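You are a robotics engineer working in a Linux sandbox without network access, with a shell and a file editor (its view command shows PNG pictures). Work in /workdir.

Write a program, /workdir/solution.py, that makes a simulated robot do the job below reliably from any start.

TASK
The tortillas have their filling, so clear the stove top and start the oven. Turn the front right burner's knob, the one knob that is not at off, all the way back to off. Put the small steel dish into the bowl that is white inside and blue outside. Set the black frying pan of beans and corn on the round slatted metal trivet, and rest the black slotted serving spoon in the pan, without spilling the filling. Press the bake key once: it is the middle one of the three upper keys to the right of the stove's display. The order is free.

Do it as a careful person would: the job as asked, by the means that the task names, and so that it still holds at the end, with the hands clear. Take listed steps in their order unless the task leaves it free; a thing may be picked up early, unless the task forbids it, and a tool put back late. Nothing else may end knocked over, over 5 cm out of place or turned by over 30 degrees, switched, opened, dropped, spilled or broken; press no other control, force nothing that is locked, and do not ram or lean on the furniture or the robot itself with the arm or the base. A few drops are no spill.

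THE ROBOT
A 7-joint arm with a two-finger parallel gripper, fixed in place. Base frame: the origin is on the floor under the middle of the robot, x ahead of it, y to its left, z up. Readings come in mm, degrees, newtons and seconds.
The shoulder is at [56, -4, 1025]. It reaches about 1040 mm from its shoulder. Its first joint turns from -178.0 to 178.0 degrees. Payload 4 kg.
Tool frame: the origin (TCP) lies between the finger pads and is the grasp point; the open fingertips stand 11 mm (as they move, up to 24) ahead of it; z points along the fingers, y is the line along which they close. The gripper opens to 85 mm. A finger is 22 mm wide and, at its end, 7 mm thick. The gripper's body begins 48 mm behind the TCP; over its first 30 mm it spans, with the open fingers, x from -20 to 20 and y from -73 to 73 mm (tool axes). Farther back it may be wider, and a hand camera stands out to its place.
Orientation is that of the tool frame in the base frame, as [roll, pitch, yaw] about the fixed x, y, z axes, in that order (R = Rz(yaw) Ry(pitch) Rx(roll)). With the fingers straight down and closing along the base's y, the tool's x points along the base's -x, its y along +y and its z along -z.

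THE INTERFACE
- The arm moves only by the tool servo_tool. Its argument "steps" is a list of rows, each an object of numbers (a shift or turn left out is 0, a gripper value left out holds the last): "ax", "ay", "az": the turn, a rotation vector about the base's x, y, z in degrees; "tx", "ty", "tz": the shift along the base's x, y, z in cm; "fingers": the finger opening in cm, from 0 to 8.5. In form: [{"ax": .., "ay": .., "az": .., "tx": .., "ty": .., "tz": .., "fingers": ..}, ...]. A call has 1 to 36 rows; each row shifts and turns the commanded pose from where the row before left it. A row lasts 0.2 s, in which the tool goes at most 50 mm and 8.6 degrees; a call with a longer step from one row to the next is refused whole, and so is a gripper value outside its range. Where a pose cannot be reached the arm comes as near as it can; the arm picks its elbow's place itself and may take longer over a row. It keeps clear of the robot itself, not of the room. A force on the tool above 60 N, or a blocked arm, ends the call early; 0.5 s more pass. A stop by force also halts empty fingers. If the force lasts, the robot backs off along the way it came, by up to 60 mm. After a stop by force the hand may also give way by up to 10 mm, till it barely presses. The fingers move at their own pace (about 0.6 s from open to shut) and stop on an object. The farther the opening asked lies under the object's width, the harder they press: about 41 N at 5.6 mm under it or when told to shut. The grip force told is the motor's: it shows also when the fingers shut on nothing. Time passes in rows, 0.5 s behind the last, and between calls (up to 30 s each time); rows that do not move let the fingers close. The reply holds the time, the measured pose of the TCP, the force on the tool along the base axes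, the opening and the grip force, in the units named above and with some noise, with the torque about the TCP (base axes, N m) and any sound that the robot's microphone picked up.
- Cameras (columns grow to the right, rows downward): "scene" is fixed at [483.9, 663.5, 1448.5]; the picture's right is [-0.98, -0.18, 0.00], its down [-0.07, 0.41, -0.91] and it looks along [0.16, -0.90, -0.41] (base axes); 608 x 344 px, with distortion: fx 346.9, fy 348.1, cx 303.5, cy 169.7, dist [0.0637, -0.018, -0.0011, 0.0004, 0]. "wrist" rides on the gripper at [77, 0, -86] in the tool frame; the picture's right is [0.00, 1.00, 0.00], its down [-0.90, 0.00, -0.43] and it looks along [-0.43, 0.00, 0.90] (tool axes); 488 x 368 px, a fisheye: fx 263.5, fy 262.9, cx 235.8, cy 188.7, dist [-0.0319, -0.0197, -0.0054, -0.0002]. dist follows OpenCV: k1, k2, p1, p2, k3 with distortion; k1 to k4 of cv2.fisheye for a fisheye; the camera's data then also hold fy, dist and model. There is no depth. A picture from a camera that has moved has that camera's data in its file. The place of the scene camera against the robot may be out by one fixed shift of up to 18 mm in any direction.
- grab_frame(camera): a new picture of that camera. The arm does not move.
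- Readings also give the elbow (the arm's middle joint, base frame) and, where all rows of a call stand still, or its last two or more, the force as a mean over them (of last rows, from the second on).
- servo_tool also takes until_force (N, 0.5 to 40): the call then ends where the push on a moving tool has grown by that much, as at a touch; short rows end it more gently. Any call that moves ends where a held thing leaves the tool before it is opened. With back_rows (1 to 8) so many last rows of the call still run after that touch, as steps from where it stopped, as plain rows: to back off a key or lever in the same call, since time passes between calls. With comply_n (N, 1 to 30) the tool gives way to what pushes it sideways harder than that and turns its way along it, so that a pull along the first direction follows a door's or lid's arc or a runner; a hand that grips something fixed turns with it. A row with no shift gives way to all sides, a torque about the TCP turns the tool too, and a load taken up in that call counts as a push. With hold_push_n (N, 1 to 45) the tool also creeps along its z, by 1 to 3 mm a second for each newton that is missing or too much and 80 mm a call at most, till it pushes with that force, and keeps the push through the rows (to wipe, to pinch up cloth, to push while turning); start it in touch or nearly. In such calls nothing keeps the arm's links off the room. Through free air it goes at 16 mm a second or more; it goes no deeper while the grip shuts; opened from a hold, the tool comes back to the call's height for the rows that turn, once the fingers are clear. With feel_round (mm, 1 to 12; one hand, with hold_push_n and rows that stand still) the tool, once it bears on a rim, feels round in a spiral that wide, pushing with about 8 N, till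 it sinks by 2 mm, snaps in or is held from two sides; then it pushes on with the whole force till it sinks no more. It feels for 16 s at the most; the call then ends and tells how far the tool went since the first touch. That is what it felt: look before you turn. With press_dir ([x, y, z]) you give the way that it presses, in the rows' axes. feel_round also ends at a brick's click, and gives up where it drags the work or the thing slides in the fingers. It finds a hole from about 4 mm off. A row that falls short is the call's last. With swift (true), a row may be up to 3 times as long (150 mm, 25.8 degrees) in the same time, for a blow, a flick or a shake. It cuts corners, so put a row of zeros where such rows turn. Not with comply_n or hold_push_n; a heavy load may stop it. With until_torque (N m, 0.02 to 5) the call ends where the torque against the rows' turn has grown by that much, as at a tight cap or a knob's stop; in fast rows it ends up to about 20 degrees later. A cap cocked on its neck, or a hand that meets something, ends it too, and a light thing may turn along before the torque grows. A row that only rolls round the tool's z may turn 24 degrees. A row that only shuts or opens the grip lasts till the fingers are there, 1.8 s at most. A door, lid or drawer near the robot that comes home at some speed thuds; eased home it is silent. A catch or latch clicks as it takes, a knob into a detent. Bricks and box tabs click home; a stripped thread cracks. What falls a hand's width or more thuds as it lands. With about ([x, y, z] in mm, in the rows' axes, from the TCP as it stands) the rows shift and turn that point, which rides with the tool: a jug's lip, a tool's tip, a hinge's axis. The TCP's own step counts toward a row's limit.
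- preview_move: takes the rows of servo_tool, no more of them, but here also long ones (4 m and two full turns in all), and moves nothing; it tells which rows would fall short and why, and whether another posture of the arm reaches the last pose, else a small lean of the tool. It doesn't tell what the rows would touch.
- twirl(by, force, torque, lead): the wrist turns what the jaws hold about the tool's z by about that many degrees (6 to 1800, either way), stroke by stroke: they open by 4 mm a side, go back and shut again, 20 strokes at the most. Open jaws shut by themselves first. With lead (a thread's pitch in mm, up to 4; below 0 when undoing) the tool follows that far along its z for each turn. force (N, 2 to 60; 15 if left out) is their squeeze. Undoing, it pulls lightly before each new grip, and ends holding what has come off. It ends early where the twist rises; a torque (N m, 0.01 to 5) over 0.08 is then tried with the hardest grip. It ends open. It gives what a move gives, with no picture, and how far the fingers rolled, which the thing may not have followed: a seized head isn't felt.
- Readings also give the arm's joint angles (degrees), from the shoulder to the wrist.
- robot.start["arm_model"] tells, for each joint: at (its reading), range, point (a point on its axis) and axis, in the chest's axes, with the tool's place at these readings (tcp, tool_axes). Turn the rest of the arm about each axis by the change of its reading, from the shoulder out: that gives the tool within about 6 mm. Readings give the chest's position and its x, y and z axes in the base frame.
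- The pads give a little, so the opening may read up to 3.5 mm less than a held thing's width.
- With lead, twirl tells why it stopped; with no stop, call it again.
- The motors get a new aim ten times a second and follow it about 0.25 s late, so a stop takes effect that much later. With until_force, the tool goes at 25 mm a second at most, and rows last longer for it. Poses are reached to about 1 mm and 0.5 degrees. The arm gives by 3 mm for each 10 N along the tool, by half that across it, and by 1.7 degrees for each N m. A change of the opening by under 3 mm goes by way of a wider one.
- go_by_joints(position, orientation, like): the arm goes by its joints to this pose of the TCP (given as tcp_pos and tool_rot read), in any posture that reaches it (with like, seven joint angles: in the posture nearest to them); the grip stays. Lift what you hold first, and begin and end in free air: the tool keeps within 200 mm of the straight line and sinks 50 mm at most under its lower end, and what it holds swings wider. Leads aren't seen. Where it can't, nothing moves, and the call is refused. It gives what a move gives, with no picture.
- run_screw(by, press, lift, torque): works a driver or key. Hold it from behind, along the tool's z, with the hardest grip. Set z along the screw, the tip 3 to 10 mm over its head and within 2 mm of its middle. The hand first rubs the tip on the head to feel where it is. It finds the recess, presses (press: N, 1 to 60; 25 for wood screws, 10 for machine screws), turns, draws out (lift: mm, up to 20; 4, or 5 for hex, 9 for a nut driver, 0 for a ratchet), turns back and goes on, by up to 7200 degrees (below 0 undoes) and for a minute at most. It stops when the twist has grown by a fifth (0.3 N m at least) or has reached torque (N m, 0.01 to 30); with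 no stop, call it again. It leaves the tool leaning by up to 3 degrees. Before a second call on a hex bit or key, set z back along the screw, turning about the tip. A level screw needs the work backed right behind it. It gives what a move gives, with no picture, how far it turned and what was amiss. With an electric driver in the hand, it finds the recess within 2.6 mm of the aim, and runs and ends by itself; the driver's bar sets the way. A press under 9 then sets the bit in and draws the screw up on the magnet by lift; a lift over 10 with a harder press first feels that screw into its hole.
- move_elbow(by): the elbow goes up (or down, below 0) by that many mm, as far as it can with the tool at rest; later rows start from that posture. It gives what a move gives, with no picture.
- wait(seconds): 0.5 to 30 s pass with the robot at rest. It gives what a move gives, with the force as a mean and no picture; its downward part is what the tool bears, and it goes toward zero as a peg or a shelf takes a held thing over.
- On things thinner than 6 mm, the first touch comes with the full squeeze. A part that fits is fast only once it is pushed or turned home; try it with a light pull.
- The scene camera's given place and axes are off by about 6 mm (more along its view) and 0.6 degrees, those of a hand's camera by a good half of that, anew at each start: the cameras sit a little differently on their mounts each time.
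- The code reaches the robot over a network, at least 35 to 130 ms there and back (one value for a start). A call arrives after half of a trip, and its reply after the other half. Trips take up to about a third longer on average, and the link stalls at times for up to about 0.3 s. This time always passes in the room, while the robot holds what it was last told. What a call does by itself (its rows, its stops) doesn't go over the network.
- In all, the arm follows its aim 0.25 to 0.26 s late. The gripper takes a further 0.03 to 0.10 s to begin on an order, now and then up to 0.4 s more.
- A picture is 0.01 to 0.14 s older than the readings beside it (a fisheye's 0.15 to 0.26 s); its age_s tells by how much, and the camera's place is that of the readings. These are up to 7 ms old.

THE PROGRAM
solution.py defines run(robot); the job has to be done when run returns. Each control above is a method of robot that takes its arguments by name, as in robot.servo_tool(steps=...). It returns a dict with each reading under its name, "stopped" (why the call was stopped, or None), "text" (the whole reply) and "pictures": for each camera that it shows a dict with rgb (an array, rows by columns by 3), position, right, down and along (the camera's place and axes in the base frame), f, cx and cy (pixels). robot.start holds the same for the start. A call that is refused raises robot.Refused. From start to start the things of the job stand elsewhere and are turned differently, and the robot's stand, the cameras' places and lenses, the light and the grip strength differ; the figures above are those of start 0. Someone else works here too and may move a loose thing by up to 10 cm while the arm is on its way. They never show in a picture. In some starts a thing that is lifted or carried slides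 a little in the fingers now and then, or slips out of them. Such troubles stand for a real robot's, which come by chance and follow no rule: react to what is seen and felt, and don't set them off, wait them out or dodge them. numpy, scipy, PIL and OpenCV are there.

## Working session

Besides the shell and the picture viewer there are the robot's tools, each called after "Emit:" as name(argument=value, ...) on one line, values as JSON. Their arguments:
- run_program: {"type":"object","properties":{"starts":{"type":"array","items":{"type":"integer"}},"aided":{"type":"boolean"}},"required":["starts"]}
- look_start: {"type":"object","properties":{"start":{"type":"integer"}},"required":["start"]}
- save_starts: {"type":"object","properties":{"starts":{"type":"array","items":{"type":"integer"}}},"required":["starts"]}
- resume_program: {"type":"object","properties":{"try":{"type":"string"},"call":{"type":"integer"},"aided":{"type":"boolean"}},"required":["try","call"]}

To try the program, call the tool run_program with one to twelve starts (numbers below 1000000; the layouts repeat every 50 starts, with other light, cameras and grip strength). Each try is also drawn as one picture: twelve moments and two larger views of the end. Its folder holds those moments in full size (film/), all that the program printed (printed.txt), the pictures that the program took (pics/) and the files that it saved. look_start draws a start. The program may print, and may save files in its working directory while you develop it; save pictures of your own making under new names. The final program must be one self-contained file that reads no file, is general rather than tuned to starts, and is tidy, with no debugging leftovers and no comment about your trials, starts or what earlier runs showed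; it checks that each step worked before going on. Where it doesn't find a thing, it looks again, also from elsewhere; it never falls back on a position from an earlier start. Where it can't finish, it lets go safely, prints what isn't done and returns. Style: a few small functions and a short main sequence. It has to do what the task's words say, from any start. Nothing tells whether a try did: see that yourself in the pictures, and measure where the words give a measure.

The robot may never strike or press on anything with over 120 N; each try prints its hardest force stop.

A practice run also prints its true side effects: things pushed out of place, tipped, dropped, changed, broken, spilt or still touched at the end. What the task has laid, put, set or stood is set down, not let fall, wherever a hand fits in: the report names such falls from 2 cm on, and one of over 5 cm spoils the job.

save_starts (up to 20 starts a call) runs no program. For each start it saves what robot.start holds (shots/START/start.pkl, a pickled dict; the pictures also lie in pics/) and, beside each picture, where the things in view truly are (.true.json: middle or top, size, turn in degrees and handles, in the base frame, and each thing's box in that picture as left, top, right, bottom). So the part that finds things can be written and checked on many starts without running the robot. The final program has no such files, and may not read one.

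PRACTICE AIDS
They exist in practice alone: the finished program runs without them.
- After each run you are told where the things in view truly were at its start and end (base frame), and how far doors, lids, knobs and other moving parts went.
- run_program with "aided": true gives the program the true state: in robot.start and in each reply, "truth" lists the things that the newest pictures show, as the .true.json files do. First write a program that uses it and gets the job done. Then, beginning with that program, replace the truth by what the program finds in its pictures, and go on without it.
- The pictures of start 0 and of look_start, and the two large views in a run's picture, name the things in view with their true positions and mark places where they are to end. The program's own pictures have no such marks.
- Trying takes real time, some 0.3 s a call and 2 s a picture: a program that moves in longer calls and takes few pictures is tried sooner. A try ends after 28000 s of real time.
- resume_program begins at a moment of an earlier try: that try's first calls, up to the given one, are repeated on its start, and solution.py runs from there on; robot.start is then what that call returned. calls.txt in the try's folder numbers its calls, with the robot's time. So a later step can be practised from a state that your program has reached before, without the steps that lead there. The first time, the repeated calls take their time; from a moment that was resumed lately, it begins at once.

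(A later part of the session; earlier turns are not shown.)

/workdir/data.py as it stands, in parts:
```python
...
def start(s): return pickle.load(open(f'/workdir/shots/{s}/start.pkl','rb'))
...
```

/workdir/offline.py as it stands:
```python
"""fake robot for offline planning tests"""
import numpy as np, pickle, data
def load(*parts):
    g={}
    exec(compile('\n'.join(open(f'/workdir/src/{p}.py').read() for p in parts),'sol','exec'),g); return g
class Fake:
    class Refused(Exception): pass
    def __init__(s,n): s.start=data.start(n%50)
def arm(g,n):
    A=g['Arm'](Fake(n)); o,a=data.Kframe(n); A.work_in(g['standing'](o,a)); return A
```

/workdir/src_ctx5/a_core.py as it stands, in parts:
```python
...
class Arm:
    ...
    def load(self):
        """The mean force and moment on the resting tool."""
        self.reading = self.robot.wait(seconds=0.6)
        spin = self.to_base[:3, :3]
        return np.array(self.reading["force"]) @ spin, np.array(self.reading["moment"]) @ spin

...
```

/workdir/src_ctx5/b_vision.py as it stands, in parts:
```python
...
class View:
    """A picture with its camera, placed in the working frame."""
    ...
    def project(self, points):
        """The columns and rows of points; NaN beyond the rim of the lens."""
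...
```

Emit:
run_program(starts=[1000,1001,1002,1004,1006,1010,1012,1014,1016,1017,1018,1019], aided=true)

```text
start 1000: the program ran to its end; ended at 485 s after 241 calls; force stops 0; side effects: none; picture: runs/041_start1000/film.png
truly, at the start (base frame, mm): front right burner knob middle [371.0, -105.0, 838.0], turned to 90.0 degrees (shut 0.0, open 180.0); small steel dish middle [768.0, 145.0, 924.0], turned -164.0 degrees; leftover bowl top [427.0, -786.0, 923.0], turned -159.0 degrees; frying pan middle [551.0, -150.0, 999.0], turned -90.0 degrees; trivet middle [377.0, -551.0, 924.0], turned 31.0 degrees; black slotted spoon middle [630.0, -515.0, 930.0], turned -90.0 degrees
truly, at the end (base frame, mm): front right burner knob middle [371.0, -105.0, 838.0], turned to 0.1 degrees (shut 0.0, open 180.0); small steel dish middle [428.0, -788.0, 935.0], turned 173.0 degrees; leftover bowl top [427.0, -786.0, 923.0], turned -159.0 degrees; frying pan middle [340.0, -631.0, 986.0], turned -115.0 degrees; black slotted spoon middle [360.0, -461.0, 980.0], turned -75.0 degrees; cereal bowl middle [427.0, -786.0, 949.0], turned -159.0 degrees; open bag of shredded cheese middle [736.0, -462.0, 1010.0], turned -92.0 degrees
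truly, parts that move: front right burner knob turns from 0 (shut) to 180 (open) degrees: 90 at the start, 0 to 90 on the way, 0.1 at the end; back right burner knob turns from 0 (shut) to 180 (open) degrees: 0 at the start, 0 to 0 on the way, 0 at the end; browning dial turns from 0 (shut) to 240 (open) degrees: 100 at the start, 100 to 100 on the way, 100 at the end; toaster lever slides from 0 (shut) to 58 (open) mm: -0 at the start, -0 to -0 on the way, -0 at the end; blender power key slides from 0 (shut) to 2 (open) mm: -0 at the start, -0 to -0 on the way, -0 at the end; blender pulse key slides from 0 (shut) to 2 (open) mm: -0 at the start, -0 to -0 on the way, -0 at the end; bake key slides from 0 (shut) to 2 (open) mm: -0 at the start, -0 to 1.5 on the way, -0 at the end; back left burner knob turns from 0 (shut) to 180 (open) degrees: 0 at the start, 0 to 0 on the way, 0 at the end
dish_into_bowl: the dish has been moved
All done.

start 1001: the program ran to its end; ended at 422 s after 220 calls; force stops 0; side effects: none; picture: runs/041_start1001/film.png
truly, at the start (base frame, mm): front right burner knob middle [371.0, -105.0, 838.0], turned to 90.0 degrees (shut 0.0, open 180.0); small steel dish middle [803.0, 151.0, 924.0], turned -57.0 degrees; frying pan middle [551.0, -150.0, 999.0], turned -90.0 degrees; trivet middle [389.0, -553.0, 924.0], turned 113.0 degrees; black slotted spoon middle [598.0, -653.0, 930.0], turned -89.0 degrees; bake key middle [960.0, 85.0, 1144.0], slid to -0.0 (shut 0.0, open 2.0); right grate middle [664.0, -47.0, 927.0], turned -90.0 degrees; back right burner knob middle [371.0, -26.0, 838.0], turned to 0.0 degrees (shut 0.0, open 180.0); front tortilla middle [539.0, 348.0, 951.0]; baking sheet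 middle [632.0, 356.0, 959.0], turned -90.0 degrees; back right burner cap middle [782.0, -47.0, 930.0], turned -90.0 degrees; left grate middle [664.0, 347.0, 927.0], turned -90.0 degrees; back tortilla middle [734.0, 342.0, 952.0]; back left burner knob middle [371.0, 326.0, 838.0], turned to 0.0 degrees (shut 0.0, open 180.0)
truly, at the end (base frame, mm): front right burner knob middle [371.0, -105.0, 838.0], turned to 0.1 degrees (shut 0.0, open 180.0); small steel dish middle [428.0, -831.0, 935.0], turned -167.0 degrees; leftover bowl top [425.0, -828.0, 923.0], turned 14.0 degrees; frying pan middle [353.0, -634.0, 986.0], turned -114.0 degrees; black slotted spoon middle [373.0, -465.0, 980.0], turned -74.0 degrees; bake key middle [960.0, 85.0, 1144.0], slid to -0.0 (shut 0.0, open 2.0); cereal bowl middle [425.0, -828.0, 949.0], turned 14.0 degrees; open bag of shredded cheese middle [736.0, -462.0, 1010.0], turned -92.0 degrees; top drawer middle [498.0, -490.0, 778.0], slid to 0.0 (shut 0.0, open 475.0)
truly, parts that move: front right burner knob turns from 0 (shut) to 180 (open) degrees: 90 at the start, 0.1 to 90 on the way, 0.1 at the end; bake key slides from 0 (shut) to 2 (open) mm: -0 at the start, -0 to 1.5 on the way, -0 at the end; back right burner knob turns from 0 (shut) to 180 (open) degrees: 0 at the start, 0 to 0 on the way, 0 at the end; back left burner knob turns from 0 (shut) to 180 (open) degrees: 0 at the start, 0 to 0 on the way, 0 at the end; top drawer slides from 0 (shut) to 475 (open) mm: 0 at the start, 0 to 0 on the way, 0 at the end; browning dial turns from 0 (shut) to 240 (open) degrees: 100 at the start, 100 to 100 on the way, 100 at the end; toaster lever slides from 0 (shut) to 58 (open) mm: -0 at the start, -0 to -0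 on the way, -0 at the end; blender power key slides from 0 (shut) to 2 (open) mm: -0 at the start, -0 to -0 on the way, -0 at the end
All done.

start 1002: the program ran to its end; ended at 481 s after 245 calls; force stops 0; side effects: none; picture: runs/041_start1002/film.png
truly, at the start (base frame, mm): front right burner knob middle [371.0, 95.0, 838.0], turned to 90.0 degrees (shut 0.0, open 180.0); small steel dish middle [839.0, 344.0, 924.0], turned -30.0 degrees; leftover bowl top [373.0, -718.0, 923.0], turned 131.0 degrees; frying pan middle [551.0, 50.0, 999.0], turned -90.0 degrees; trivet middle [406.0, -190.0, 924.0], turned -180.0 degrees; black slotted spoon middle [630.0, -315.0, 930.0], turned -90.0 degrees; back right burner knob middle [371.0, 174.0, 838.0], turned to 0.0 degrees (shut 0.0, open 180.0)
truly, at the end (base frame, mm): front right burner knob middle [371.0, 95.0, 838.0], turned to 0.3 degrees (shut 0.0, open 180.0); small steel dish middle [379.0, -714.0, 936.0], turned -145.0 degrees; leftover bowl top [373.0, -718.0, 923.0], turned 131.0 degrees; frying pan middle [414.0, -281.0, 986.0], turned -84.0 degrees; black slotted spoon middle [344.0, -122.0, 980.0], turned -44.0 degrees
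truly, parts that move: front right burner knob turns from 0 (shut) to 180 (open) degrees: 90 at the start, 0.3 to 90 on the way, 0.3 at the end; back right burner knob turns from 0 (shut) to 180 (open) degrees: 0 at the start, 0 to 0 on the way, 0 at the end; top drawer slides from 0 (shut) to 475 (open) mm: 0 at the start, 0 to 0 on the way, 0 at the end; browning dial turns from 0 (shut) to 240 (open) degrees: 100 at the start, 100 to 100 on the way, 100 at the end; blender power key slides from 0 (shut) to 2 (open) mm: -0 at the start, -0 to -0 on the way, -0 at the end; toaster lever slides from 0 (shut) to 58 (open) mm: -0 at the start, -0 to -0 on the way, -0 at the end; blender pulse key slides from 0 (shut) to 2 (open) mm: -0 at the start, -0 to -0 on the way, -0 at the end; narrow cupboard drawer slides from 0 (shut) to 475 (open) mm: 0 at the start, 0 to 0 on the way, 0 at the end
All done.

start 1004: the program ran to its end; ended at 402 s after 215 calls; force stops 0; side effects: none; picture: runs/041_start1004/film.png
truly, at the start (base frame, mm): front right burner knob middle [337.0, 188.0, 838.0], turned to 90.0 degrees (shut 0.0, open 180.0); small steel dish middle [448.0, 660.0, 924.0], turned 138.0 degrees; frying pan middle [496.0, 284.0, 999.0], turned -45.0 degrees; trivet middle [593.0, -78.0, 924.0], turned 26.0 degrees; black slotted spoon middle [810.0, 81.0, 930.0], turned -45.0 degrees; bake key middle [619.0, 739.0, 1144.0], slid to -0.0 (shut 0.0, open 2.0); back right burner knob middle [281.0, 244.0, 838.0], turned to 0.0 degrees (shut 0.0, open 180.0)
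truly, at the end (base frame, mm): front right burner knob middle [337.0, 188.0, 838.0], turned to 0.2 degrees (shut 0.0, open 180.0); small steel dish middle [989.0, -243.0, 935.0], turned 21.0 degrees; leftover bowl top [984.0, -243.0, 923.0], turned -88.0 degrees; frying pan middle [636.0, -153.0, 986.0], turned -59.0 degrees; black slotted spoon middle [510.0, -44.0, 981.0], turned -20.0 degrees; bake key middle [619.0, 739.0, 1144.0], slid to -0.0 (shut 0.0, open 2.0)
truly, parts that move: front right burner knob turns from 0 (shut) to 180 (open) degrees: 90 at the start, 0.2 to 90 on the way, 0.2 at the end; bake key slides from 0 (shut) to 2 (open) mm: -0 at the start, -0 to 1.5 on the way, -0 at the end; back right burner knob turns from 0 (shut) to 180 (open) degrees: 0 at the start, 0 to 0 on the way, 0 at the end; top drawer slides from 0 (shut) to 475 (open) mm: 0 at the start, 0 to 0 on the way, 0 at the end; browning dial turns from 0 (shut) to 240 (open) degrees: 100 at the start, 100 to 100 on the way, 100 at the end; toaster lever slides from 0 (shut) to 58 (open) mm: -0 at the start, -0 to -0 on the way, -0 at the end; blender power key slides from 0 (shut) to 2 (open) mm: -0 at the start, -0 to -0 on the way, -0 at the end; blender pulse key slides from 0 (shut) to 2 (open) mm: -0 at the start, -0 to -0 on the way, -0 at the end
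All done.

start 1006: the program ran to its end; ended at 457 s after 232 calls; force stops 0; side effects: none; picture: runs/041_start1006/film.png
truly, at the start (base frame, mm): front right burner knob middle [371.0, -205.0, 838.0], turned to 90.0 degrees (shut 0.0, open 180.0); small steel dish middle [872.0, 32.0, 924.0], turned -90.0 degrees; leftover bowl top [396.0, -760.0, 923.0], turned -13.0 degrees; frying pan middle [551.0, -250.0, 999.0], turned -90.0 degrees; trivet middle [407.0, -523.0, 924.0], turned -19.0 degrees; black slotted spoon middle [619.0, -700.0, 930.0], turned -88.0 degrees
truly, at the end (base frame, mm): front right burner knob middle [371.0, -205.0, 838.0], turned to 0.2 degrees (shut 0.0, open 180.0); small steel dish middle [396.0, -761.0, 935.0], turned 154.0 degrees; leftover bowl top [396.0, -760.0, 923.0], turned -13.0 degrees; frying pan middle [371.0, -605.0, 986.0], turned -114.0 degrees; black slotted spoon middle [392.0, -435.0, 980.0], turned -75.0 degrees; cereal bowl middle [396.0, -760.0, 949.0], turned -13.0 degrees; open bag of shredded cheese middle [736.0, -562.0, 1010.0], turned -92.0 degrees; top drawer middle [497.0, -590.0, 778.0], slid to 0.0 (shut 0.0, open 475.0); front right burner cap middle [545.0, -147.0, 930.0], turned -90.0 degrees
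truly, parts that move: front right burner knob turns from 0 (shut) to 180 (open) degrees: 90 at the start, 0.2 to 90 on the way, 0.2 at the end; back right burner knob turns from 0 (shut) to 180 (open) degrees: 0 at the start, 0 to 0 on the way, 0 at the end; bake key slides from 0 (shut) to 2 (open) mm: -0 at the start, -0 to 1.5 on the way, -0 at the end; top drawer slides from 0 (shut) to 475 (open) mm: 0 at the start, 0 to 0 on the way, 0 at the end; browning dial turns from 0 (shut) to 240 (open) degrees: 100 at the start, 100 to 100 on the way, 100 at the end; toaster lever slides from 0 (shut) to 58 (open) mm: -0 at the start, -0 to -0 on the way, -0 at the end; blender power key slides from 0 (shut) to 2 (open) mm: -0 at the start, -0 to -0 on the way, -0 at the end; blender pulse key slides from 0 (shut) to 2 (open) mm: -0 at the start, -0 to -0 on the way, -0 at the end
All done.

start 1010: the program ran to its end; ended at 415 s after 222 calls; force stops 0; side effects: none; picture: runs/041_start1010/film.png
truly, at the start (base frame, mm): front right burner knob middle [321.0, -155.0, 838.0], turned to 90.0 degrees (shut 0.0, open 180.0); small steel dish middle [800.0, 114.0, 924.0], turned 99.0 degrees; frying pan middle [501.0, -200.0, 999.0], turned -90.0 degrees; trivet middle [304.0, -441.0, 924.0], turned -177.0 degrees; black slotted spoon middle [580.0, -565.0, 930.0], turned -90.0 degrees; right grate middle [614.0, -97.0, 927.0], turned -90.0 degrees; front tortilla middle [489.0, 298.0, 951.0]; baking sheet middle [582.0, 306.0, 959.0], turned -90.0 degrees; left grate middle [614.0, 297.0, 927.0], turned -90.0 degrees; back right burner cap middle [732.0, -97.0, 930.0], turned -90.0 degrees; back tortilla middle [684.0, 292.0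, 952.0]; back right burner knob middle [321.0, -76.0, 838.0], turned to 0.0 degrees (shut 0.0, open 180.0); back left burner knob middle [321.0, 276.0, 838.0], turned to 0.0 degrees (shut 0.0, open 180.0)
truly, at the end (base frame, mm): front right burner knob middle [321.0, -155.0, 838.0], turned to 0.2 degrees (shut 0.0, open 180.0); small steel dish middle [426.0, -721.0, 935.0], turned -25.0 degrees; leftover bowl top [423.0, -722.0, 923.0], turned -22.0 degrees; frying pan middle [277.0, -525.0, 986.0], turned -109.0 degrees; black slotted spoon middle [281.0, -356.0, 980.0], turned -70.0 degrees
truly, parts that move: front right burner knob turns from 0 (shut) to 180 (open) degrees: 90 at the start, 0.2 to 90 on the way, 0.2 at the end; back right burner knob turns from 0 (shut) to 180 (open) degrees: 0 at the start, 0 to 0 on the way, 0 at the end; back left burner knob turns from 0 (shut) to 180 (open) degrees: 0 at the start, 0 to 0 on the way, 0 at the end; bake key slides from 0 (shut) to 2 (open) mm: -0 at the start, -0 to 1.5 on the way, -0 at the end; top drawer slides from 0 (shut) to 475 (open) mm: 0 at the start, 0 to 0 on the way, 0 at the end; browning dial turns from 0 (shut) to 240 (open) degrees: 100 at the start, 100 to 100 on the way, 100 at the end; toaster lever slides from 0 (shut) to 58 (open) mm: -0 at the start, -0 to -0 on the way, -0 at the end; blender power key slides from 0 (shut) to 2 (open) mm: -0 at the start, -0 to -0 on the way, -0 at the end
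All done.

start 1012: the program ran to its end; ended at 416 s after 218 calls; force stops 0; side effects: none; picture: runs/041_start1012/film.png
truly, at the start (base frame, mm): front right burner knob middle [321.0, -155.0, 838.0], turned to 90.0 degrees (shut 0.0, open 180.0); small steel dish middle [727.0, 110.0, 924.0], turned -87.0 degrees; leftover bowl top [410.0, -791.0, 923.0], turned 116.0 degrees; frying pan middle [501.0, -200.0, 999.0], turned -90.0 degrees; trivet middle [363.0, -434.0, 924.0], turned -52.0 degrees; black slotted spoon middle [580.0, -565.0, 930.0], turned -90.0 degrees; back right burner knob middle [321.0, -76.0, 838.0], turned to 0.0 degrees (shut 0.0, open 180.0); front tortilla middle [489.0, 298.0, 951.0]; right grate middle [614.0, -97.0, 927.0], turned -90.0 degrees; back left burner knob middle [321.0, 276.0, 838.0], turned to 0.0 degrees (shut 0.0, open 180.0); baking sheet middle [582.0, 306.0, 959.0], turned -90.0 degrees; left grate middle [614.0, 297.0, 927.0], turned -90.0 degrees; back right burner cap middle [732.0, -97.0, 930.0], turned -90.0 degrees; front left burner knob middle [321.0, 355.0, 838.0], turned to 0.0 degrees (shut 0.0, open 180.0); back tortilla middle [684.0, 292.0, 952.0]
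truly, at the end (base frame, mm): front right burner knob middle [321.0, -155.0, 838.0], turned to 0.4 degrees (shut 0.0, open 180.0); small steel dish middle [411.0, -795.0, 935.0], turned -123.0 degrees; leftover bowl top [410.0, -791.0, 923.0], turned 115.0 degrees; frying pan middle [334.0, -519.0, 986.0], turned -109.0 degrees; black slotted spoon middle [339.0, -350.0, 980.0], turned -68.0 degrees; open bag of shredded cheese middle [686.0, -512.0, 1010.0], turned -92.0 degrees
truly, parts that move: front right burner knob turns from 0 (shut) to 180 (open) degrees: 90 at the start, 0.4 to 90 on the way, 0.4 at the end; back right burner knob turns from 0 (shut) to 180 (open) degrees: 0 at the start, 0 to 0 on the way, 0 at the end; back left burner knob turns from 0 (shut) to 180 (open) degrees: 0 at the start, 0 to 0 on the way, 0 at the end; front left burner knob turns from 0 (shut) to 180 (open) degrees: 0 at the start, 0 to 0 on the way, 0 at the end; bake key slides from 0 (shut) to 2 (open) mm: -0 at the start, -0 to 1.5 on the way, -0 at the end; browning dial turns from 0 (shut) to 240 (open) degrees: 100 at the start, 100 to 100 on the way, 100 at the end; toaster lever slides from 0 (shut) to 58 (open) mm: -0 at the start, -0 to -0 on the way, -0 at the end; blender power key slides from 0 (shut) to 2 (open) mm: -0 at the start, -0 to -0 on the way, -0 at the end
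All done.

start 1014: the program ran to its end; ended at 412 s after 217 calls; force stops 0; side effects: none; picture: runs/041_start1014/film.png
truly, at the start (base frame, mm): front right burner knob middle [321.0, -155.0, 838.0], turned to 90.0 degrees (shut 0.0, open 180.0); small steel dish middle [754.0, 99.0, 924.0], turned 22.0 degrees; frying pan middle [501.0, -200.0, 999.0], turned -90.0 degrees; trivet middle [316.0, -463.0, 924.0], turned 93.0 degrees; black slotted spoon middle [580.0, -565.0, 930.0], turned -90.0 degrees; bake key middle [910.0, 35.0, 1144.0], slid to -0.0 (shut 0.0, open 2.0)
truly, at the end (base frame, mm): front right burner knob middle [321.0, -155.0, 838.0], turned to 0.5 degrees (shut 0.0, open 180.0); small steel dish middle [508.0, -852.0, 935.0], turned -101.0 degrees; leftover bowl top [502.0, -849.0, 923.0], turned 75.0 degrees; frying pan middle [287.0, -545.0, 986.0], turned -109.0 degrees; black slotted spoon middle [292.0, -377.0, 980.0], turned -69.0 degrees; bake key middle [910.0, 35.0, 1144.0], slid to -0.0 (shut 0.0, open 2.0)
truly, parts that move: front right burner knob turns from 0 (shut) to 180 (open) degrees: 90 at the start, 0.4 to 90 on the way, 0.5 at the end; bake key slides from 0 (shut) to 2 (open) mm: -0 at the start, -0 to 1.5 on the way, -0 at the end; back right burner knob turns from 0 (shut) to 180 (open) degrees: 0 at the start, 0 to 0 on the way, 0 at the end; top drawer slides from 0 (shut) to 475 (open) mm: 0 at the start, 0 to 0 on the way, 0 at the end; browning dial turns from 0 (shut) to 240 (open) degrees: 100 at the start, 100 to 100 on the way, 100 at the end; toaster lever slides from 0 (shut) to 58 (open) mm: -0 at the start, -0 to -0 on the way, -0 at the end; blender power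 key slides from 0 (shut) to 2 (open) mm: -0 at the start, -0 to -0 on the way, -0 at the end; blender pulse key slides from 0 (shut) to 2 (open) mm: -0 at the start, -0 to -0 on the way, -0 at the end
All done.

start 1016: the program ran to its end; ended at 14 s after 17 calls; force stops 0; side effects: none; picture: runs/041_start1016/film.png
truly, at the start (base frame, mm): front right burner knob middle [266.0, 259.0, 838.0], turned to 90.0 degrees (shut 0.0, open 180.0); small steel dish middle [401.0, 754.0, 924.0], turned -37.0 degrees; frying pan middle [425.0, 355.0, 999.0], turned -45.0 degrees; trivet middle [515.0, 1.0, 924.0], turned -160.0 degrees; black slotted spoon middle [739.0, 152.0, 930.0], turned -45.0 degrees; bake key middle [548.0, 810.0, 1144.0], slid to -0.0 (shut 0.0, open 2.0); top drawer middle [628.0, 76.0, 778.0], slid to 0.0 (shut 0.0, open 475.0)
truly, at the end (base frame, mm): front right burner knob middle [266.0, 259.0, 838.0], turned to 90.0 degrees (shut 0.0, open 180.0); small steel dish middle [401.0, 754.0, 924.0], turned -37.0 degrees; frying pan middle [425.0, 355.0, 999.0], turned -45.0 degrees; trivet middle [515.0, 1.0, 924.0], turned -160.0 degrees; black slotted spoon middle [739.0, 152.0, 930.0], turned -45.0 degrees; bake key middle [548.0, 810.0, 1144.0], slid to -0.0 (shut 0.0, open 2.0)
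truly, parts that move: front right burner knob turns from 0 (shut) to 180 (open) degrees: 90 at the start, 90 to 90 on the way, 90 at the end; bake key slides from 0 (shut) to 2 (open) mm: -0 at the start, -0 to -0 on the way, -0 at the end; top drawer slides from 0 (shut) to 475 (open) mm: 0 at the start, 0 to 0 on the way, 0 at the end
find_stove: a move was stopped: stopped in row 8: the arm was blocked (upper arm on the robot's body); the commanded pose is now the measured one
find_stove: a move was stopped: stopped in row 1: the arm was blocked (upper arm on the robot's body); the commanded pose is now the measured one
find_stove: a move was stopped: stopped in row 1: the arm was blocked (upper arm on the robot's body); the commanded pose is now the measured one
find_stove: a move was stopped: stopped in row 1: the arm was blocked (upper arm on the robot's body); the commanded pose is now the measured one
find_stove: a move was stopped: stopped in row 1: the arm was blocked (upper arm on the robot's body); the commanded pose is now the measured one
find_stove: a move was stopped: stopped in row 1: the arm was blocked (upper arm on the robot's body); the commanded pose is now the measured one
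find_stove: a move was stopped: stopped in row 1: the arm was blocked (upper arm on the robot's body); the commanded pose is now the measured one
find_stove: a move was stopped: stopped in row 1: the arm was blocked (upper arm on the robot's body); the commanded pose is now the measured one
Not done: turn_knob_off, dish_into_bowl, spoon_into_pan, pan_onto_trivet, press_bake_key

start 1017: the program ran to its end; ended at 421 s after 224 calls; force stops 0; side effects: none; picture: runs/041_start1017/film.png
truly, at the start (base frame, mm): front right burner knob middle [321.0, -155.0, 838.0], turned to 90.0 degrees (shut 0.0, open 180.0); small steel dish middle [765.0, 102.0, 924.0], turned -98.0 degrees; leftover bowl top [329.0, -851.0, 923.0], turned 3.0 degrees; frying pan middle [501.0, -200.0, 999.0], turned -90.0 degrees; trivet middle [322.0, -532.0, 924.0], turned 140.0 degrees; black slotted spoon middle [532.0, -678.0, 930.0], turned -87.0 degrees
truly, at the end (base frame, mm): front right burner knob middle [321.0, -155.0, 838.0], turned to 0.1 degrees (shut 0.0, open 180.0); small steel dish middle [332.0, -855.0, 935.0], turned 123.0 degrees; leftover bowl top [329.0, -851.0, 923.0], turned 3.0 degrees; frying pan middle [288.0, -613.0, 986.0], turned -114.0 degrees; black slotted spoon middle [304.0, -448.0, 980.0], turned -75.0 degrees
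truly, parts that move: front right burner knob turns from 0 (shut) to 180 (open) degrees: 90 at the start, 0.1 to 90 on the way, 0.1 at the end; up arrow key slides from 0 (shut) to 2 (open) mm: -0 at the start, -0 to -0 on the way, -0 at the end; oven light key slides from 0 (shut) to 2 (open) mm: -0 at the start, -0 to -0 on the way, -0 at the end; keep warm key slides from 0 (shut) to 2 (open) mm: -0 at the start, -0 to -0 on the way, -0 at the end; timer key slides from 0 (shut) to 2 (open) mm: -0 at the start, -0 to -0 on the way, -0 at the end; clock key slides from 0 (shut) to 2 (open) mm: -0 at the start, -0 to -0 on the way, -0 at the end; bake key slides from 0 (shut) to 2 (open) mm: -0 at the start, -0 to 1.5 on the way, -0 at the end; back right burner knob turns from 0 (shut) to 180 (open) degrees: 0 at the start, 0 to 0 on the way, 0 at the end
All done.

start 1018: the program ran to its end; ended at 400 s after 217 calls; force stops 0; side effects: none; picture: runs/041_start1018/film.png
truly, at the start (base frame, mm): front right burner knob middle [271.0, -205.0, 838.0], turned to 90.0 degrees (shut 0.0, open 180.0); small steel dish middle [702.0, 50.0, 924.0], turned 70.0 degrees; leftover bowl top [366.0, -843.0, 923.0], turned 124.0 degrees; frying pan middle [451.0, -250.0, 999.0], turned -90.0 degrees; trivet middle [292.0, -505.0, 924.0], turned -146.0 degrees; black slotted spoon middle [530.0, -615.0, 930.0], turned -90.0 degrees; front tortilla middle [439.0, 248.0, 951.0]; right grate middle [564.0, -147.0, 927.0], turned -90.0 degrees; baking sheet middle [532.0, 256.0, 959.0], turned -90.0 degrees
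truly, at the end (base frame, mm): front right burner knob middle [271.0, -205.0, 838.0], turned to 0.4 degrees (shut 0.0, open 180.0); small steel dish middle [370.0, -847.0, 935.0], turned -49.0 degrees; leftover bowl top [366.0, -843.0, 923.0], turned 124.0 degrees; frying pan middle [255.0, -587.0, 986.0], turned -114.0 degrees; black slotted spoon middle [278.0, -419.0, 980.0], turned -75.0 degrees; open bag of shredded cheese middle [636.0, -562.0, 1010.0], turned -92.0 degrees
truly, parts that move: front right burner knob turns from 0 (shut) to 180 (open) degrees: 90 at the start, 0.4 to 90 on the way, 0.4 at the end; bake key slides from 0 (shut) to 2 (open) mm: -0 at the start, -0 to 1.5 on the way, -0 at the end; back right burner knob turns from 0 (shut) to 180 (open) degrees: 0 at the start, 0 to 0 on the way, 0 at the end; top drawer slides from 0 (shut) to 475 (open) mm: 0 at the start, 0 to 0 on the way, 0 at the end; browning dial turns from 0 (shut) to 240 (open) degrees: 100 at the start, 100 to 100 on the way, 100 at the end; toaster lever slides from 0 (shut) to 58 (open) mm: -0 at the start, -0 to -0 on the way, -0 at the end; blender power key slides from 0 (shut) to 2 (open) mm: -0 at the start, -0 to -0 on the way, -0 at the end; blender pulse key slides from 0 (shut) to 2 (open) mm: -0 at the start, -0 to -0 on the way, -0 at the end
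All done.

start 1019: the program ran to its end; ended at 455 s after 237 calls; force stops 0; side effects: none; picture: runs/041_start1019/film.png
truly, at the start (base frame, mm): front right burner knob middle [321.0, -155.0, 838.0], turned to 90.0 degrees (shut 0.0, open 180.0); small steel dish middle [831.0, 105.0, 924.0], turned -109.0 degrees; leftover bowl top [418.0, -821.0, 923.0], turned 51.0 degrees; frying pan middle [501.0, -200.0, 999.0], turned -90.0 degrees; trivet middle [372.0, -515.0, 924.0], turned -78.0 degrees; black slotted spoon middle [580.0, -565.0, 930.0], turned -90.0 degrees; bake key middle [910.0, 35.0, 1144.0], slid to -0.0 (shut 0.0, open 2.0); front tortilla middle [489.0, 298.0, 951.0]
truly, at the end (base frame, mm): front right burner knob middle [321.0, -155.0, 838.0], turned to 0.0 degrees (shut 0.0, open 180.0); small steel dish middle [423.0, -823.0, 935.0], turned 129.0 degrees; leftover bowl top [418.0, -821.0, 923.0], turned 51.0 degrees; frying pan middle [337.0, -596.0, 986.0], turned -115.0 degrees; black slotted spoon middle [356.0, -422.0, 980.0], turned -73.0 degrees; bake key middle [910.0, 35.0, 1144.0], slid to -0.0 (shut 0.0, open 2.0); open bag of shredded cheese middle [686.0, -512.0, 1010.0], turned -92.0 degrees
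truly, parts that move: front right burner knob turns from 0 (shut) to 180 (open) degrees: 90 at the start, 0 to 90 on the way, 0 at the end; bake key slides from 0 (shut) to 2 (open) mm: -0 at the start, -0 to 1.5 on the way, -0 at the end; back right burner knob turns from 0 (shut) to 180 (open) degrees: 0 at the start, 0 to 0 on the way, 0 at the end; top drawer slides from 0 (shut) to 475 (open) mm: 0 at the start, 0 to 0 on the way, 0 at the end; browning dial turns from 0 (shut) to 240 (open) degrees: 100 at the start, 100 to 100 on the way, 100 at the end; toaster lever slides from 0 (shut) to 58 (open) mm: -0 at the start, -0 to -0 on the way, -0 at the end; narrow cupboard drawer slides from 0 (shut) to 475 (open) mm: 0 at the start, 0 to 0 on the way, 0 at the end; blender power key slides from 0 (shut) to 2 (open) mm: -0 at the start, -0 to -0 on the way, -0 at the end
All done.
```

```bash
cd /workdir; cut -c1-260 runs/041_start1016/log.txt | head -14; head -c 1500 runs/041_start1016/calls.txt; python3 rep.py 041 -s | grep -v s1016 | cut -c1-220
```

```text
1 go_by t2 [ 395.5 -102.8 1262.4] e F [-0.5 -0.2  0.2] M [-0.03, 0.02, -0.01] w 85.1 0.1 q [ -25    0    3   69  -12  101 -157]   go_by_joints:364<travel:357<begin:374<find_stove:837
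2 go_by_joints REFUSED it found no way there; nothing moved {'position': [330.0, -5.0, 1325.0], 'like': [-54.0, -15.0, -27.0, 67.0, -17.0, 108.0, -160.0], 'orientation': [-180.0, 20.0, -180.0]} go_by_joints:364<travel:357<begin:374<find_stove:837
3 servo t6 [ 355.8  -65.3 1305.4] e F [ 0.3  0.4 -0.6] M [0.01, 0.0, -0.01] w 85.1 0.1 q [ -84  -10  -40   67  -25  108 -147] stopped in row 8: the arm was blocked (upper arm on the robot's body); {'the upper arm leant on something, up to 41 N': '', 'hardest p
## TROUBLE a move was stopped: stopped in row 8: the arm was blocked (upper arm on the robot's body); the commanded pose is now the measured one call 3 move:400<travel:359<begin:374<find_stove:837
4 go_by_joints REFUSED it found no way there; nothing moved {'position': [330.0, -5.0, 1325.0], 'like': [-55.0, -15.0, -27.0, 67.0, -17.0, 108.0, -160.0], 'orientation': [-180.0, 20.0, -180.0]} go_by_joints:364<travel:357<begin:374<find_stove:837
5 servo t8 [ 356.   -64.7 1305.4] e F [ 0.2 -0.7 -0.4] M [0.0, 0.0, -0.02] w 85.1 0.0 q [ -84  -10  -40   67  -25  108 -147] stopped in row 1: the arm was blocked (upper arm on the robot's body); {'the upper arm leant on something, up to 14 N': '', 'hardest pr
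## TROUBLE a move was stopped: stopped in row 1: the arm was blocked (upper arm on the robot's body); the commanded pose is now the measured one call 5 move:400<travel:359<begin:374<find_stove:837
6 go_by_joints REFUSED it found no way there; nothing moved {'position': [330.0, -5.0, 1325.0], 'like': [-55.0, -15.0, -27.0, 67.0, -17.0, 108.0, -160.0], 'orientation': [-180.0, 20.0, -180.0]} go_by_joints:364<travel:357<begin:374<find_stove:837
7 servo t8 [ 356.1  -64.3 1305.5] e F [-0.7  0.4 -0.2] M [0.02, 0.0, -0.01] w 85.1 0.2 q [ -84  -10  -40   67  -25  108 -147] stopped in row 1: the arm was blocked (upper arm on the robot's body); {'the upper arm leant on something, up to 15 N': '', 'hardest p
## TROUBLE a move was stopped: stopped in row 1: the arm was blocked (upper arm on the robot's body); the commanded pose is now the measured one call 7 move:400<travel:359<begin:374<find_stove:837
8 go_by_joints REFUSED it found no way there; nothing moved {'position': [330.0, -5.0, 1325.0], 'like': [-55.0, -15.0, -27.0, 67.0, -17.0, 108.0, -160.0], 'orientation': [-180.0, 20.0, -180.0]} go_by_joints:364<travel:357<begin:374<find_stove:837
9 servo t10 [ 356.3  -64.  1305.6] e F [ 0.2  0.2 -1.1] M [-0.01, 0.01, 0.02] w 85.1 0.1 q [ -84  -10  -40   67  -25  108 -147] stopped in row 1: the arm was blocked (upper arm on the robot's body); {'the upper arm leant on something, up to 16 N': '', 'hardest
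## TROUBLE a move was stopped: stopped in row 1: the arm was blocked (upper arm on the robot's body); the commanded pose is now the measured one call 9 move:400<travel:359<begin:374<find_stove:837
10 go_by_joints REFUSED it found no way there; nothing moved {'position': [330.0, -5.0, 1325.0], 'like': [-55.0, -15.0, -27.0, 67.0, -17.0, 108.0, -160.0], 'orientation': [-180.0, 20.0, -180.0]} go_by_joints:364<travel:357<begin:374<find_stove:837
1 2.2 s go_by_joints
2 6.5 s servo_tool
3 7.5 s servo_tool
4 8.5 s servo_tool
5 9.5 s servo_tool
6 10.5 s servo_tool
7 11.6 s servo_tool
8 12.6 s servo_tool
9 13.6 s servo_tool
041s1000 MOVED small steel dish [396.8 249.  924. ] [367.8 256.  924. ] -164.0 -161.0 0 call 83
041s1000 TROUBLE the dish has been moved call 84 check_same_place:814<check_unmoved:825<pick:904<pick_dish:1021<dish_into_bowl:1055
041s1001 MOVED small steel dish [  58.8 -729.   941. ] [  57.8 -726.   935. ] -174.0 -167.0 0 call 98
041s1004 MOVED small steel dish [ 167.  -768.9  941. ] [ 162.8 -764.7  935. ] 21.0 21.0 0 call 99
041s1012 MOVED small steel dish [  95.3 -643.   942. ] [  91.3 -640.   935. ] -115.0 -123.0 0 call 99
041s1018 MOVED small steel dish [  99.9 -647.3  941. ] [  97.9 -643.3  935. ] -52.0 -49.0 1 call 100
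spot_stove n 11 true scores [56. 57. 61.] rej 0 mean [-4.6 -0.7 -0.4] sd [7.5 6.3 0.7] max [14.1 11.2  1.4] | false []
spot_pan n 123 true scores [37. 44. 79.] rej 0 mean [ 0.3  1.2 -0.1] sd [1.7 1.4 0.4] max [6.6 5.6 1. ] | false []
measure_stove n 11 true scores [58. 64. 77.] rej 0 mean [-0.8  0.4  0. ] sd [2.1 0.8 0.2] max [5.5 1.9 0.5] | false []
spot_bowl n 65 true scores [37. 48. 64.] rej 3 mean [ 0.8 -0.4  0. ] sd [1.2 1.3 0. ] max [5.  5.4 0. ] | false [('041s1006.13', 0.36), ('041s1006.14', 0.18), ('041s1019.24', 0.15)]
shows_dish 22 of 34
spot_dish n 37 true scores [35.  52.2 88. ] rej 3 mean [-1.5  0.5  0. ] sd [1.1 1.2 0. ] max [4.2 4.8 0. ] | false []
spot_spoon n 33 true scores [70.  73.2 83. ] rej 0 mean [ 0.1  0.9 -0.1] sd [1.1 2.2 0.3] max [2.8 5.4 0.7] | false []
spot_shifted n 23 true scores [43.  53.4 73. ] rej 0 mean [-0.5  1.  -0.1] sd [2.3 2.  0.3] max [6.1 4.5 0.9] | false []
shows_spoon 22 of 22
spot_trivet n 23 true scores [70.  70.4 81. ] rej 0 mean [0.2 0.9 0. ] sd [0.9 0.8 0. ] max [2.4 2.9 0. ] | false []
watch_trivet n 88 true scores [24. 32. 51.] rej 37 mean [-1.  -1.9  0. ] sd [ 8.8 10.4  0. ] max [26.1 25.3  0. ] | false [('041s1012.38', 0.49), ('041s1012.39', 0.46), ('041s1001.37', 0.43)]
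spot_key n 11 true scores [74. 79. 87.] rej 0 mean [-1.3 -1.8  0. ] sd [0.8 0.6 0. ] max [2.7 3.3 0. ] | false []
knob -5 5 11 [ 0.1  0.5 -0.5  1. ]; knob 5 60 11 [0.6 0.3 0.  1.1]; unseen ['041s1000', '041s1001', '041s1002', '041s1004', '041s1006', '041s1010', '041s1012', '041s1014', '041s1017', '041s1018', '041s1019']
```

View /workdir/runs/041_start1016/film.png

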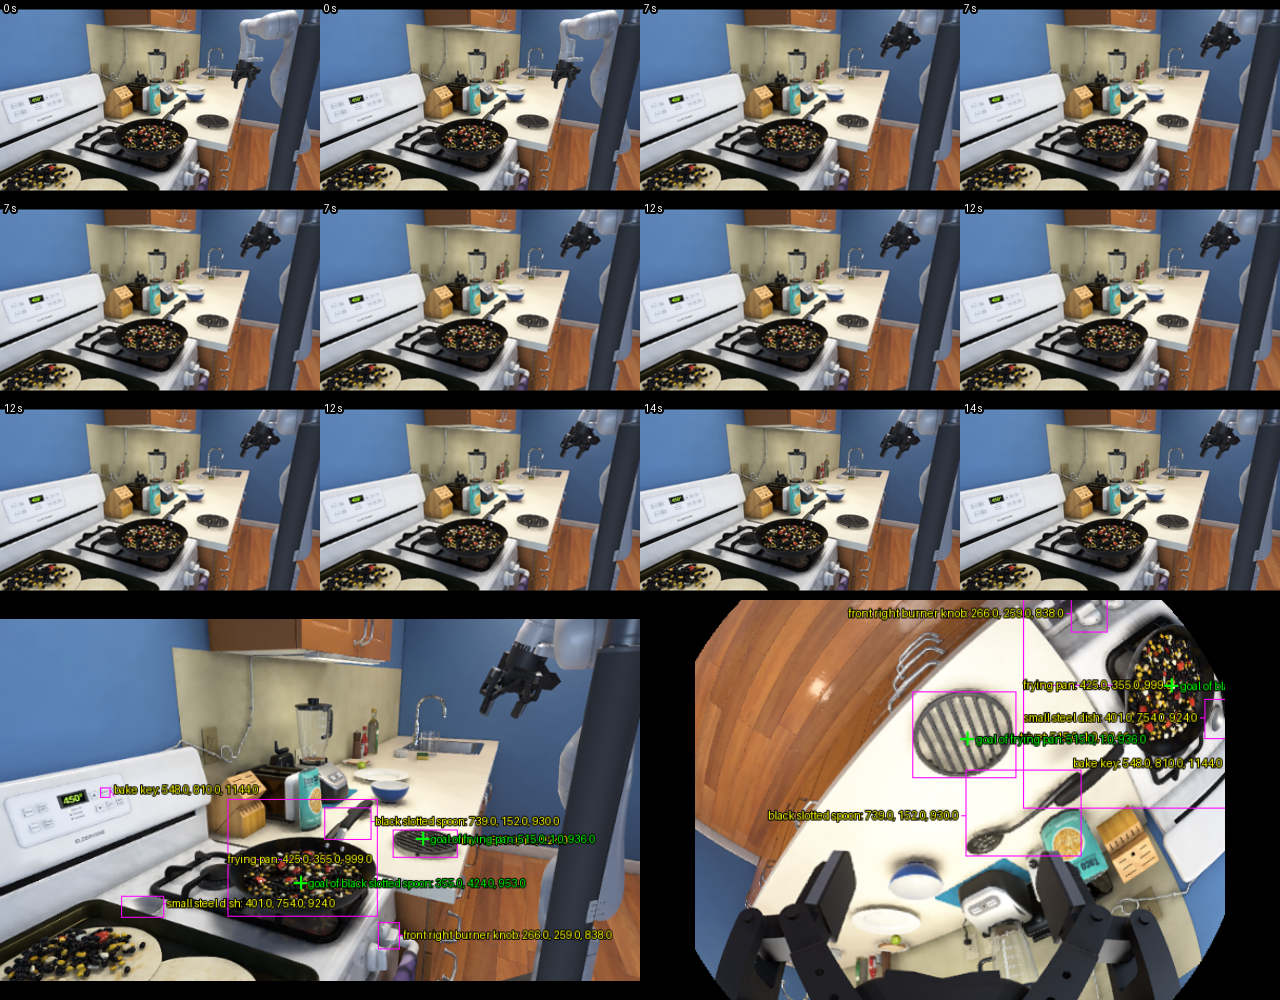

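Emit:
save_starts(starts=[1016])

```text
shots/1016: start.pkl, pics/000_scene.true.json, pics/000_wrist.true.json
```

```bash
cd /workdir; cat data.py; python3 - <<'E'
import pickle,numpy as np,glob,cv2
np.set_printoptions(suppress=True,precision=0)
S=pickle.load(open('shots/1016/start.pkl','rb'))
print({k:v for k,v in S.items() if k not in('pictures','arm_model','text')}); print(S['text'][:1500])
print(S['arm_model'])
rows=[]
for d in sorted(glob.glob('shots/*'),key=lambda d:int(d.split('/')[1])):
    S=pickle.load(open(d+'/start.pkl','rb')); c=S['pictures']['scene']
    print(d.split('/')[1],np.array(c['position']),np.round(S['joint angles']),end=' | ')
    rows.append(cv2.putText(cv2.resize(c['rgb'][...,::-1],(228,129)).copy(),d.split('/')[1],(2,14),0,.5,(0,255,255),2))
while len(rows)%7: rows.append(rows[0]*0)
cv2.imwrite('/tmp/a.png',np.vstack([np.hstack(rows[i:i+7]) for i in range(0,len(rows),7)]))
E
```

```text
import json,pickle,numpy as np
from base import *
def truth(s):
    T={}
    for c in('scene','wrist'):
        for t in json.load(open(f'/workdir/shots/{s%50}/pics/000_{c}.true.json'))['things']: T[t['name']]=t
    return T
def Kframe(s):
    T=truth(s); k=T['front right burner knob']; a=round(np.degrees(np.arctan2(-k['axis'][1],-k['axis'][0]))/45)*45
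    return np.array([k['centre'][0],k['centre'][1],0.]),a
def start(s): return pickle.load(open(f'/workdir/shots/{s}/start.pkl','rb'))
def toK(s,p):
    o,a=Kframe(s); return (np.array(p,float)-o)@Rz(a)
{'stopped': None, 'clock': 0.0, 'tcp_pos': [474.0, -150.6, 1129.7], 'tool_rot': [-180.0, 0.0, 180.0], 'force': [0.5, -0.7, -0.3], 'moment': [-0.02, -0.04, 0.0], 'gripper_width': 85.1, 'grasp_force': 0.0, 'joint angles': [-3.0, 17.9, 25.6, 70.9, -7.6, 92.8, -152.8], 'elbow': [192.6, -13.1, 1423.7], 'chest position': [-0.1, 0.1, 1024.8], 'chest axes': [[1.0, 0.0, 0.0], [0.0, 1.0, 0.0], [0.0, 0.0, 1.0]]}
clock: 0.0
tcp_pos: [474.0, -150.6, 1129.7]
tool_rot: [-180.0, 0.0, 180.0]
force: [0.5, -0.7, -0.3]
moment: [-0.02, -0.04, 0.0]
gripper_width: 85.1
grasp_force: 0.0
joint angles: [-3.0, 17.9, 25.6, 70.9, -7.6, 92.8, -152.8]
elbow: [192.6, -13.1, 1423.7]
chest position: [-0.1, 0.1, 1024.8]
chest axes: [[1.0, 0.0, 0.0], [0.0, 1.0, 0.0], [0.0, 0.0, 1.0]]
{'at': [-3.02, 17.93, 25.61, 70.88, -7.63, 92.8, -152.81], 'range': [[-175.0, 175.0], [-126.0, 126.0], [-175.0, 175.0], [2.0, 145.0], [-175.0, 175.0], [-117.0, 117.0], [-175.0, 175.0]], 'point': [[60.0, 0.0, -128.4], [59.7, -5.4, 0.0], [124.0, -15.1, 200.2], [191.6, -13.0, 399.5], [379.8, -102.4, 408.9], [474.0, -150.5, 414.2], [474.1, -150.4, 246.7]], 'axis': [[0.0, 0.0, 1.0], [0.0527, 0.9986, 0.0], [-0.3074, 0.0162, -0.9514], [0.4582, 0.8789, -0.133], [-0.8887, 0.4558, -0.0494], [0.4564, 0.8898, -0.0005], [-0.0003, 0.0007, 1.0]], 'slides': [False, False, False, False, False, False, False], 'tcp': [474.2, -150.5, 104.7], 'tool_axes': [[-1.0, -0.0006, -0.0003], [-0.0006, 1.0, -0.0007], [0.0003, -0.0007, -1.0]]}
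0 [ 484.  664. 1448.] [ -46.    7.   -1.   55.    0.  118. -135.] | 1 [ 159.  630. 1326.] [ 10.   7. -23.  56.   3. 118. 149.] | 2 [ 445.  885. 1384.] [ 36.   6.  -1.  56.   0. 118. 143.] | 3 [-115.  794. 1490.] [ 30.   6.  -2.  56.   0. 118. 147.] | 4 [-121.  825. 1388.] [ 36.   6.  -1.  56.   0. 118. 144.] | 5 [ 494. -381. 2088.] [  22.    5.   39.   58.   -4.  118. -165.] | 6 [-240. -962. 1360.] [118. -39.  63.  93.  35. 104. 129.] | 7 [ 795. -907. 1550.] [  18.    5.   36.   58.   -3.  118. -164.] | 8 [ -76.  691. 1365.] [ 31.   6.  -2.  56.   0. 118. 147.] | 9 [ 435.  714. 1389.] [  96.   -9.  151.   55. -175. -118.   58.] | 10 [-663. -812. 1570.] [-14.   7. -34.  56.   4. 118. 162.] | 11 [  191. -1118.  1481.] [ -34.    6.   -0.   56.    0.  118. -146.] | 12 [ 315. -518. 2079.] [ -2.   7. -29.  56.   4. 118. 155.] | 13 [-377.  900. 1577.] [   5.   18.   26.   71.   -8.   93. -160.] | 14 [  180. -1250.  1456.] [  28.    5.   40.   59.   -4.  118. -169.] | 15 [   16. -1219.  1505.] [-40.  29. -66.  69.  27.  97. 160.] | 16 [-347.  722. 1369.] [ 45.   7.  -1.  55.   0. 118. 134.] | 17 [  -97. -1128.  1426.] [ -58.   38. -113.   90.   36.  104.  129.] | 18 [  346. -1268.  1506.] [ -32.    6.    1.   56.   -0.  118. -148.] | 19 [  305. -1266.  1515.] [112. -30.  69.  93.  28.  98. 138.] | 20 [ 296.  595. 1467.] [   6.    5.   29.   58.   -3.  118. -158.] | 21 [1012. -806. 1558.] [-13.   7. -32.  56.   4. 118. 163.] | 22 [-135.  665. 1415.] [  23.    5.   39.   58.   -4.  118. -166.] | 23 [1026.  428. 1475.] [102. -22.  73.  93.  22.  94. 152.] | 24 [-222.  732. 1321.] [ 80.  -8.  75.  93.   8.  89. 174.] | 25 [ -48.  556. 1537.] [ -26.    6.    2.   57.   -0.  118. -153.] | 26 [ -34. -975. 1491.] [  95.   -9.  152.   54. -175. -118.   60.] | 27 [ 232.  632. 1310.] [ -29.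    6.    1.   56.   -0.  118. -150.] | 28 [  195. -1223.  1524.] [  29.    5.   39.   59.   -4.  118. -171.] | 29 [ 219.  626. 1402.] [ -47.    7.   -1.   55.    0.  118. -134.] | 30 [ 181.  835. 1504.] [  28.    5.   39.   59.   -4.  118. -171.] | 31 [ 587. -866. 1446.] [  30.    5.   37.   58.   -3.  118. -174.] | 32 [-593.  826. 1676.] [  8.  -0.   0.  91.   0.  89. 172.] | 33 [-165. -882. 1511.] [ -48.    7.   -1.   55.    0.  118. -133.] | 34 [ 180.  580. 1434.] [  -2.    5.   22.   58.   -2.  118. -158.] | 35 [-270.  712. 1558.] [103. -19.  74.  93.  18.  92. 152.] | 36 [  127. -1460.  1594.] [ -54.    8.   -1.   54.    0.  118. -128.] | 37 [-386. -703. 1503.] [-112.  -28.  -72.   90.  -26.   98. -141.] | 38 [-159.  824. 1389.] [ -0.   7. -26.  56.   3. 118. 156.] | 39 [-317.  555. 1392.] [-12.   7. -32.  56.   4. 118. 162.] | 1016 [-381.  657. 1376.] [  -3.   18.   26.   71.   -8.   93. -153.] | 
```

View /tmp/a.png

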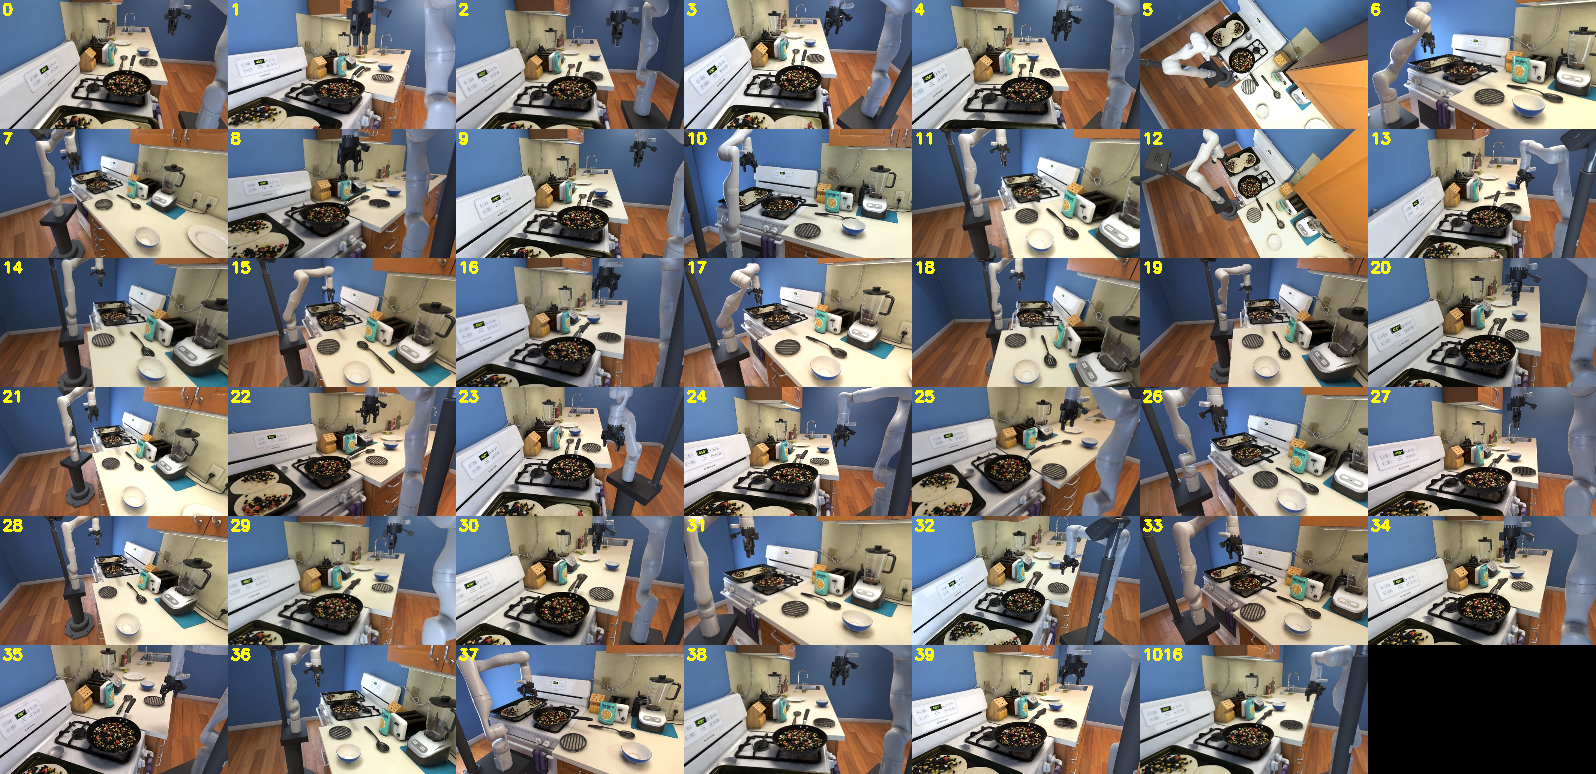

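```bash
cd /workdir; cat > t.py <<'E'
import offline,data,numpy as np,cv2,sys
G=offline.load('a_core','b_vision','c_steps'); globals().update({k:v for k,v in G.items() if not k.startswith('__')})
ims=[]
for s,x0 in ((12,0),(5,0),(7,0),(28,0),(32,358),(13,358),(37,0),(26,0)):
    c=data.start(s)['pictures']['scene']; v=View(c,np.eye(4)); im=cv2.resize((255*(c['rgb'][:,x0:x0+250,::-1]/255.)**.6).astype(np.uint8),None,fx=1.6,fy=1.6,interpolation=cv2.INTER_CUBIC)
    def dot(p,col,t=''):
        u,w=v.project(np.array([p],float))
        if np.isfinite(u[0]): q=(int((u[0]-x0+.5)*1.6),int((w[0]+.5)*1.6)); cv2.circle(im,q,2,col,-1); cv2.putText(im,t,(q[0]+3,q[1]),0,.35,col,1)
    mx,my=map(float,sys.argv[1:3])
    for z in range(900,1800,100): dot([mx,my,z],(0,255,255),str(z))
    dot([60,0,1025],(0,0,255))
    cv2.putText(im,str(s),(4,20),0,.7,(0,255,0),2); ims.append(im)
cv2.imwrite('/tmp/a.png',np.vstack([np.hstack(ims[:4]),np.hstack(ims[4:])]))
E
python3 t.py -60 130
```

```text
(no output)
```

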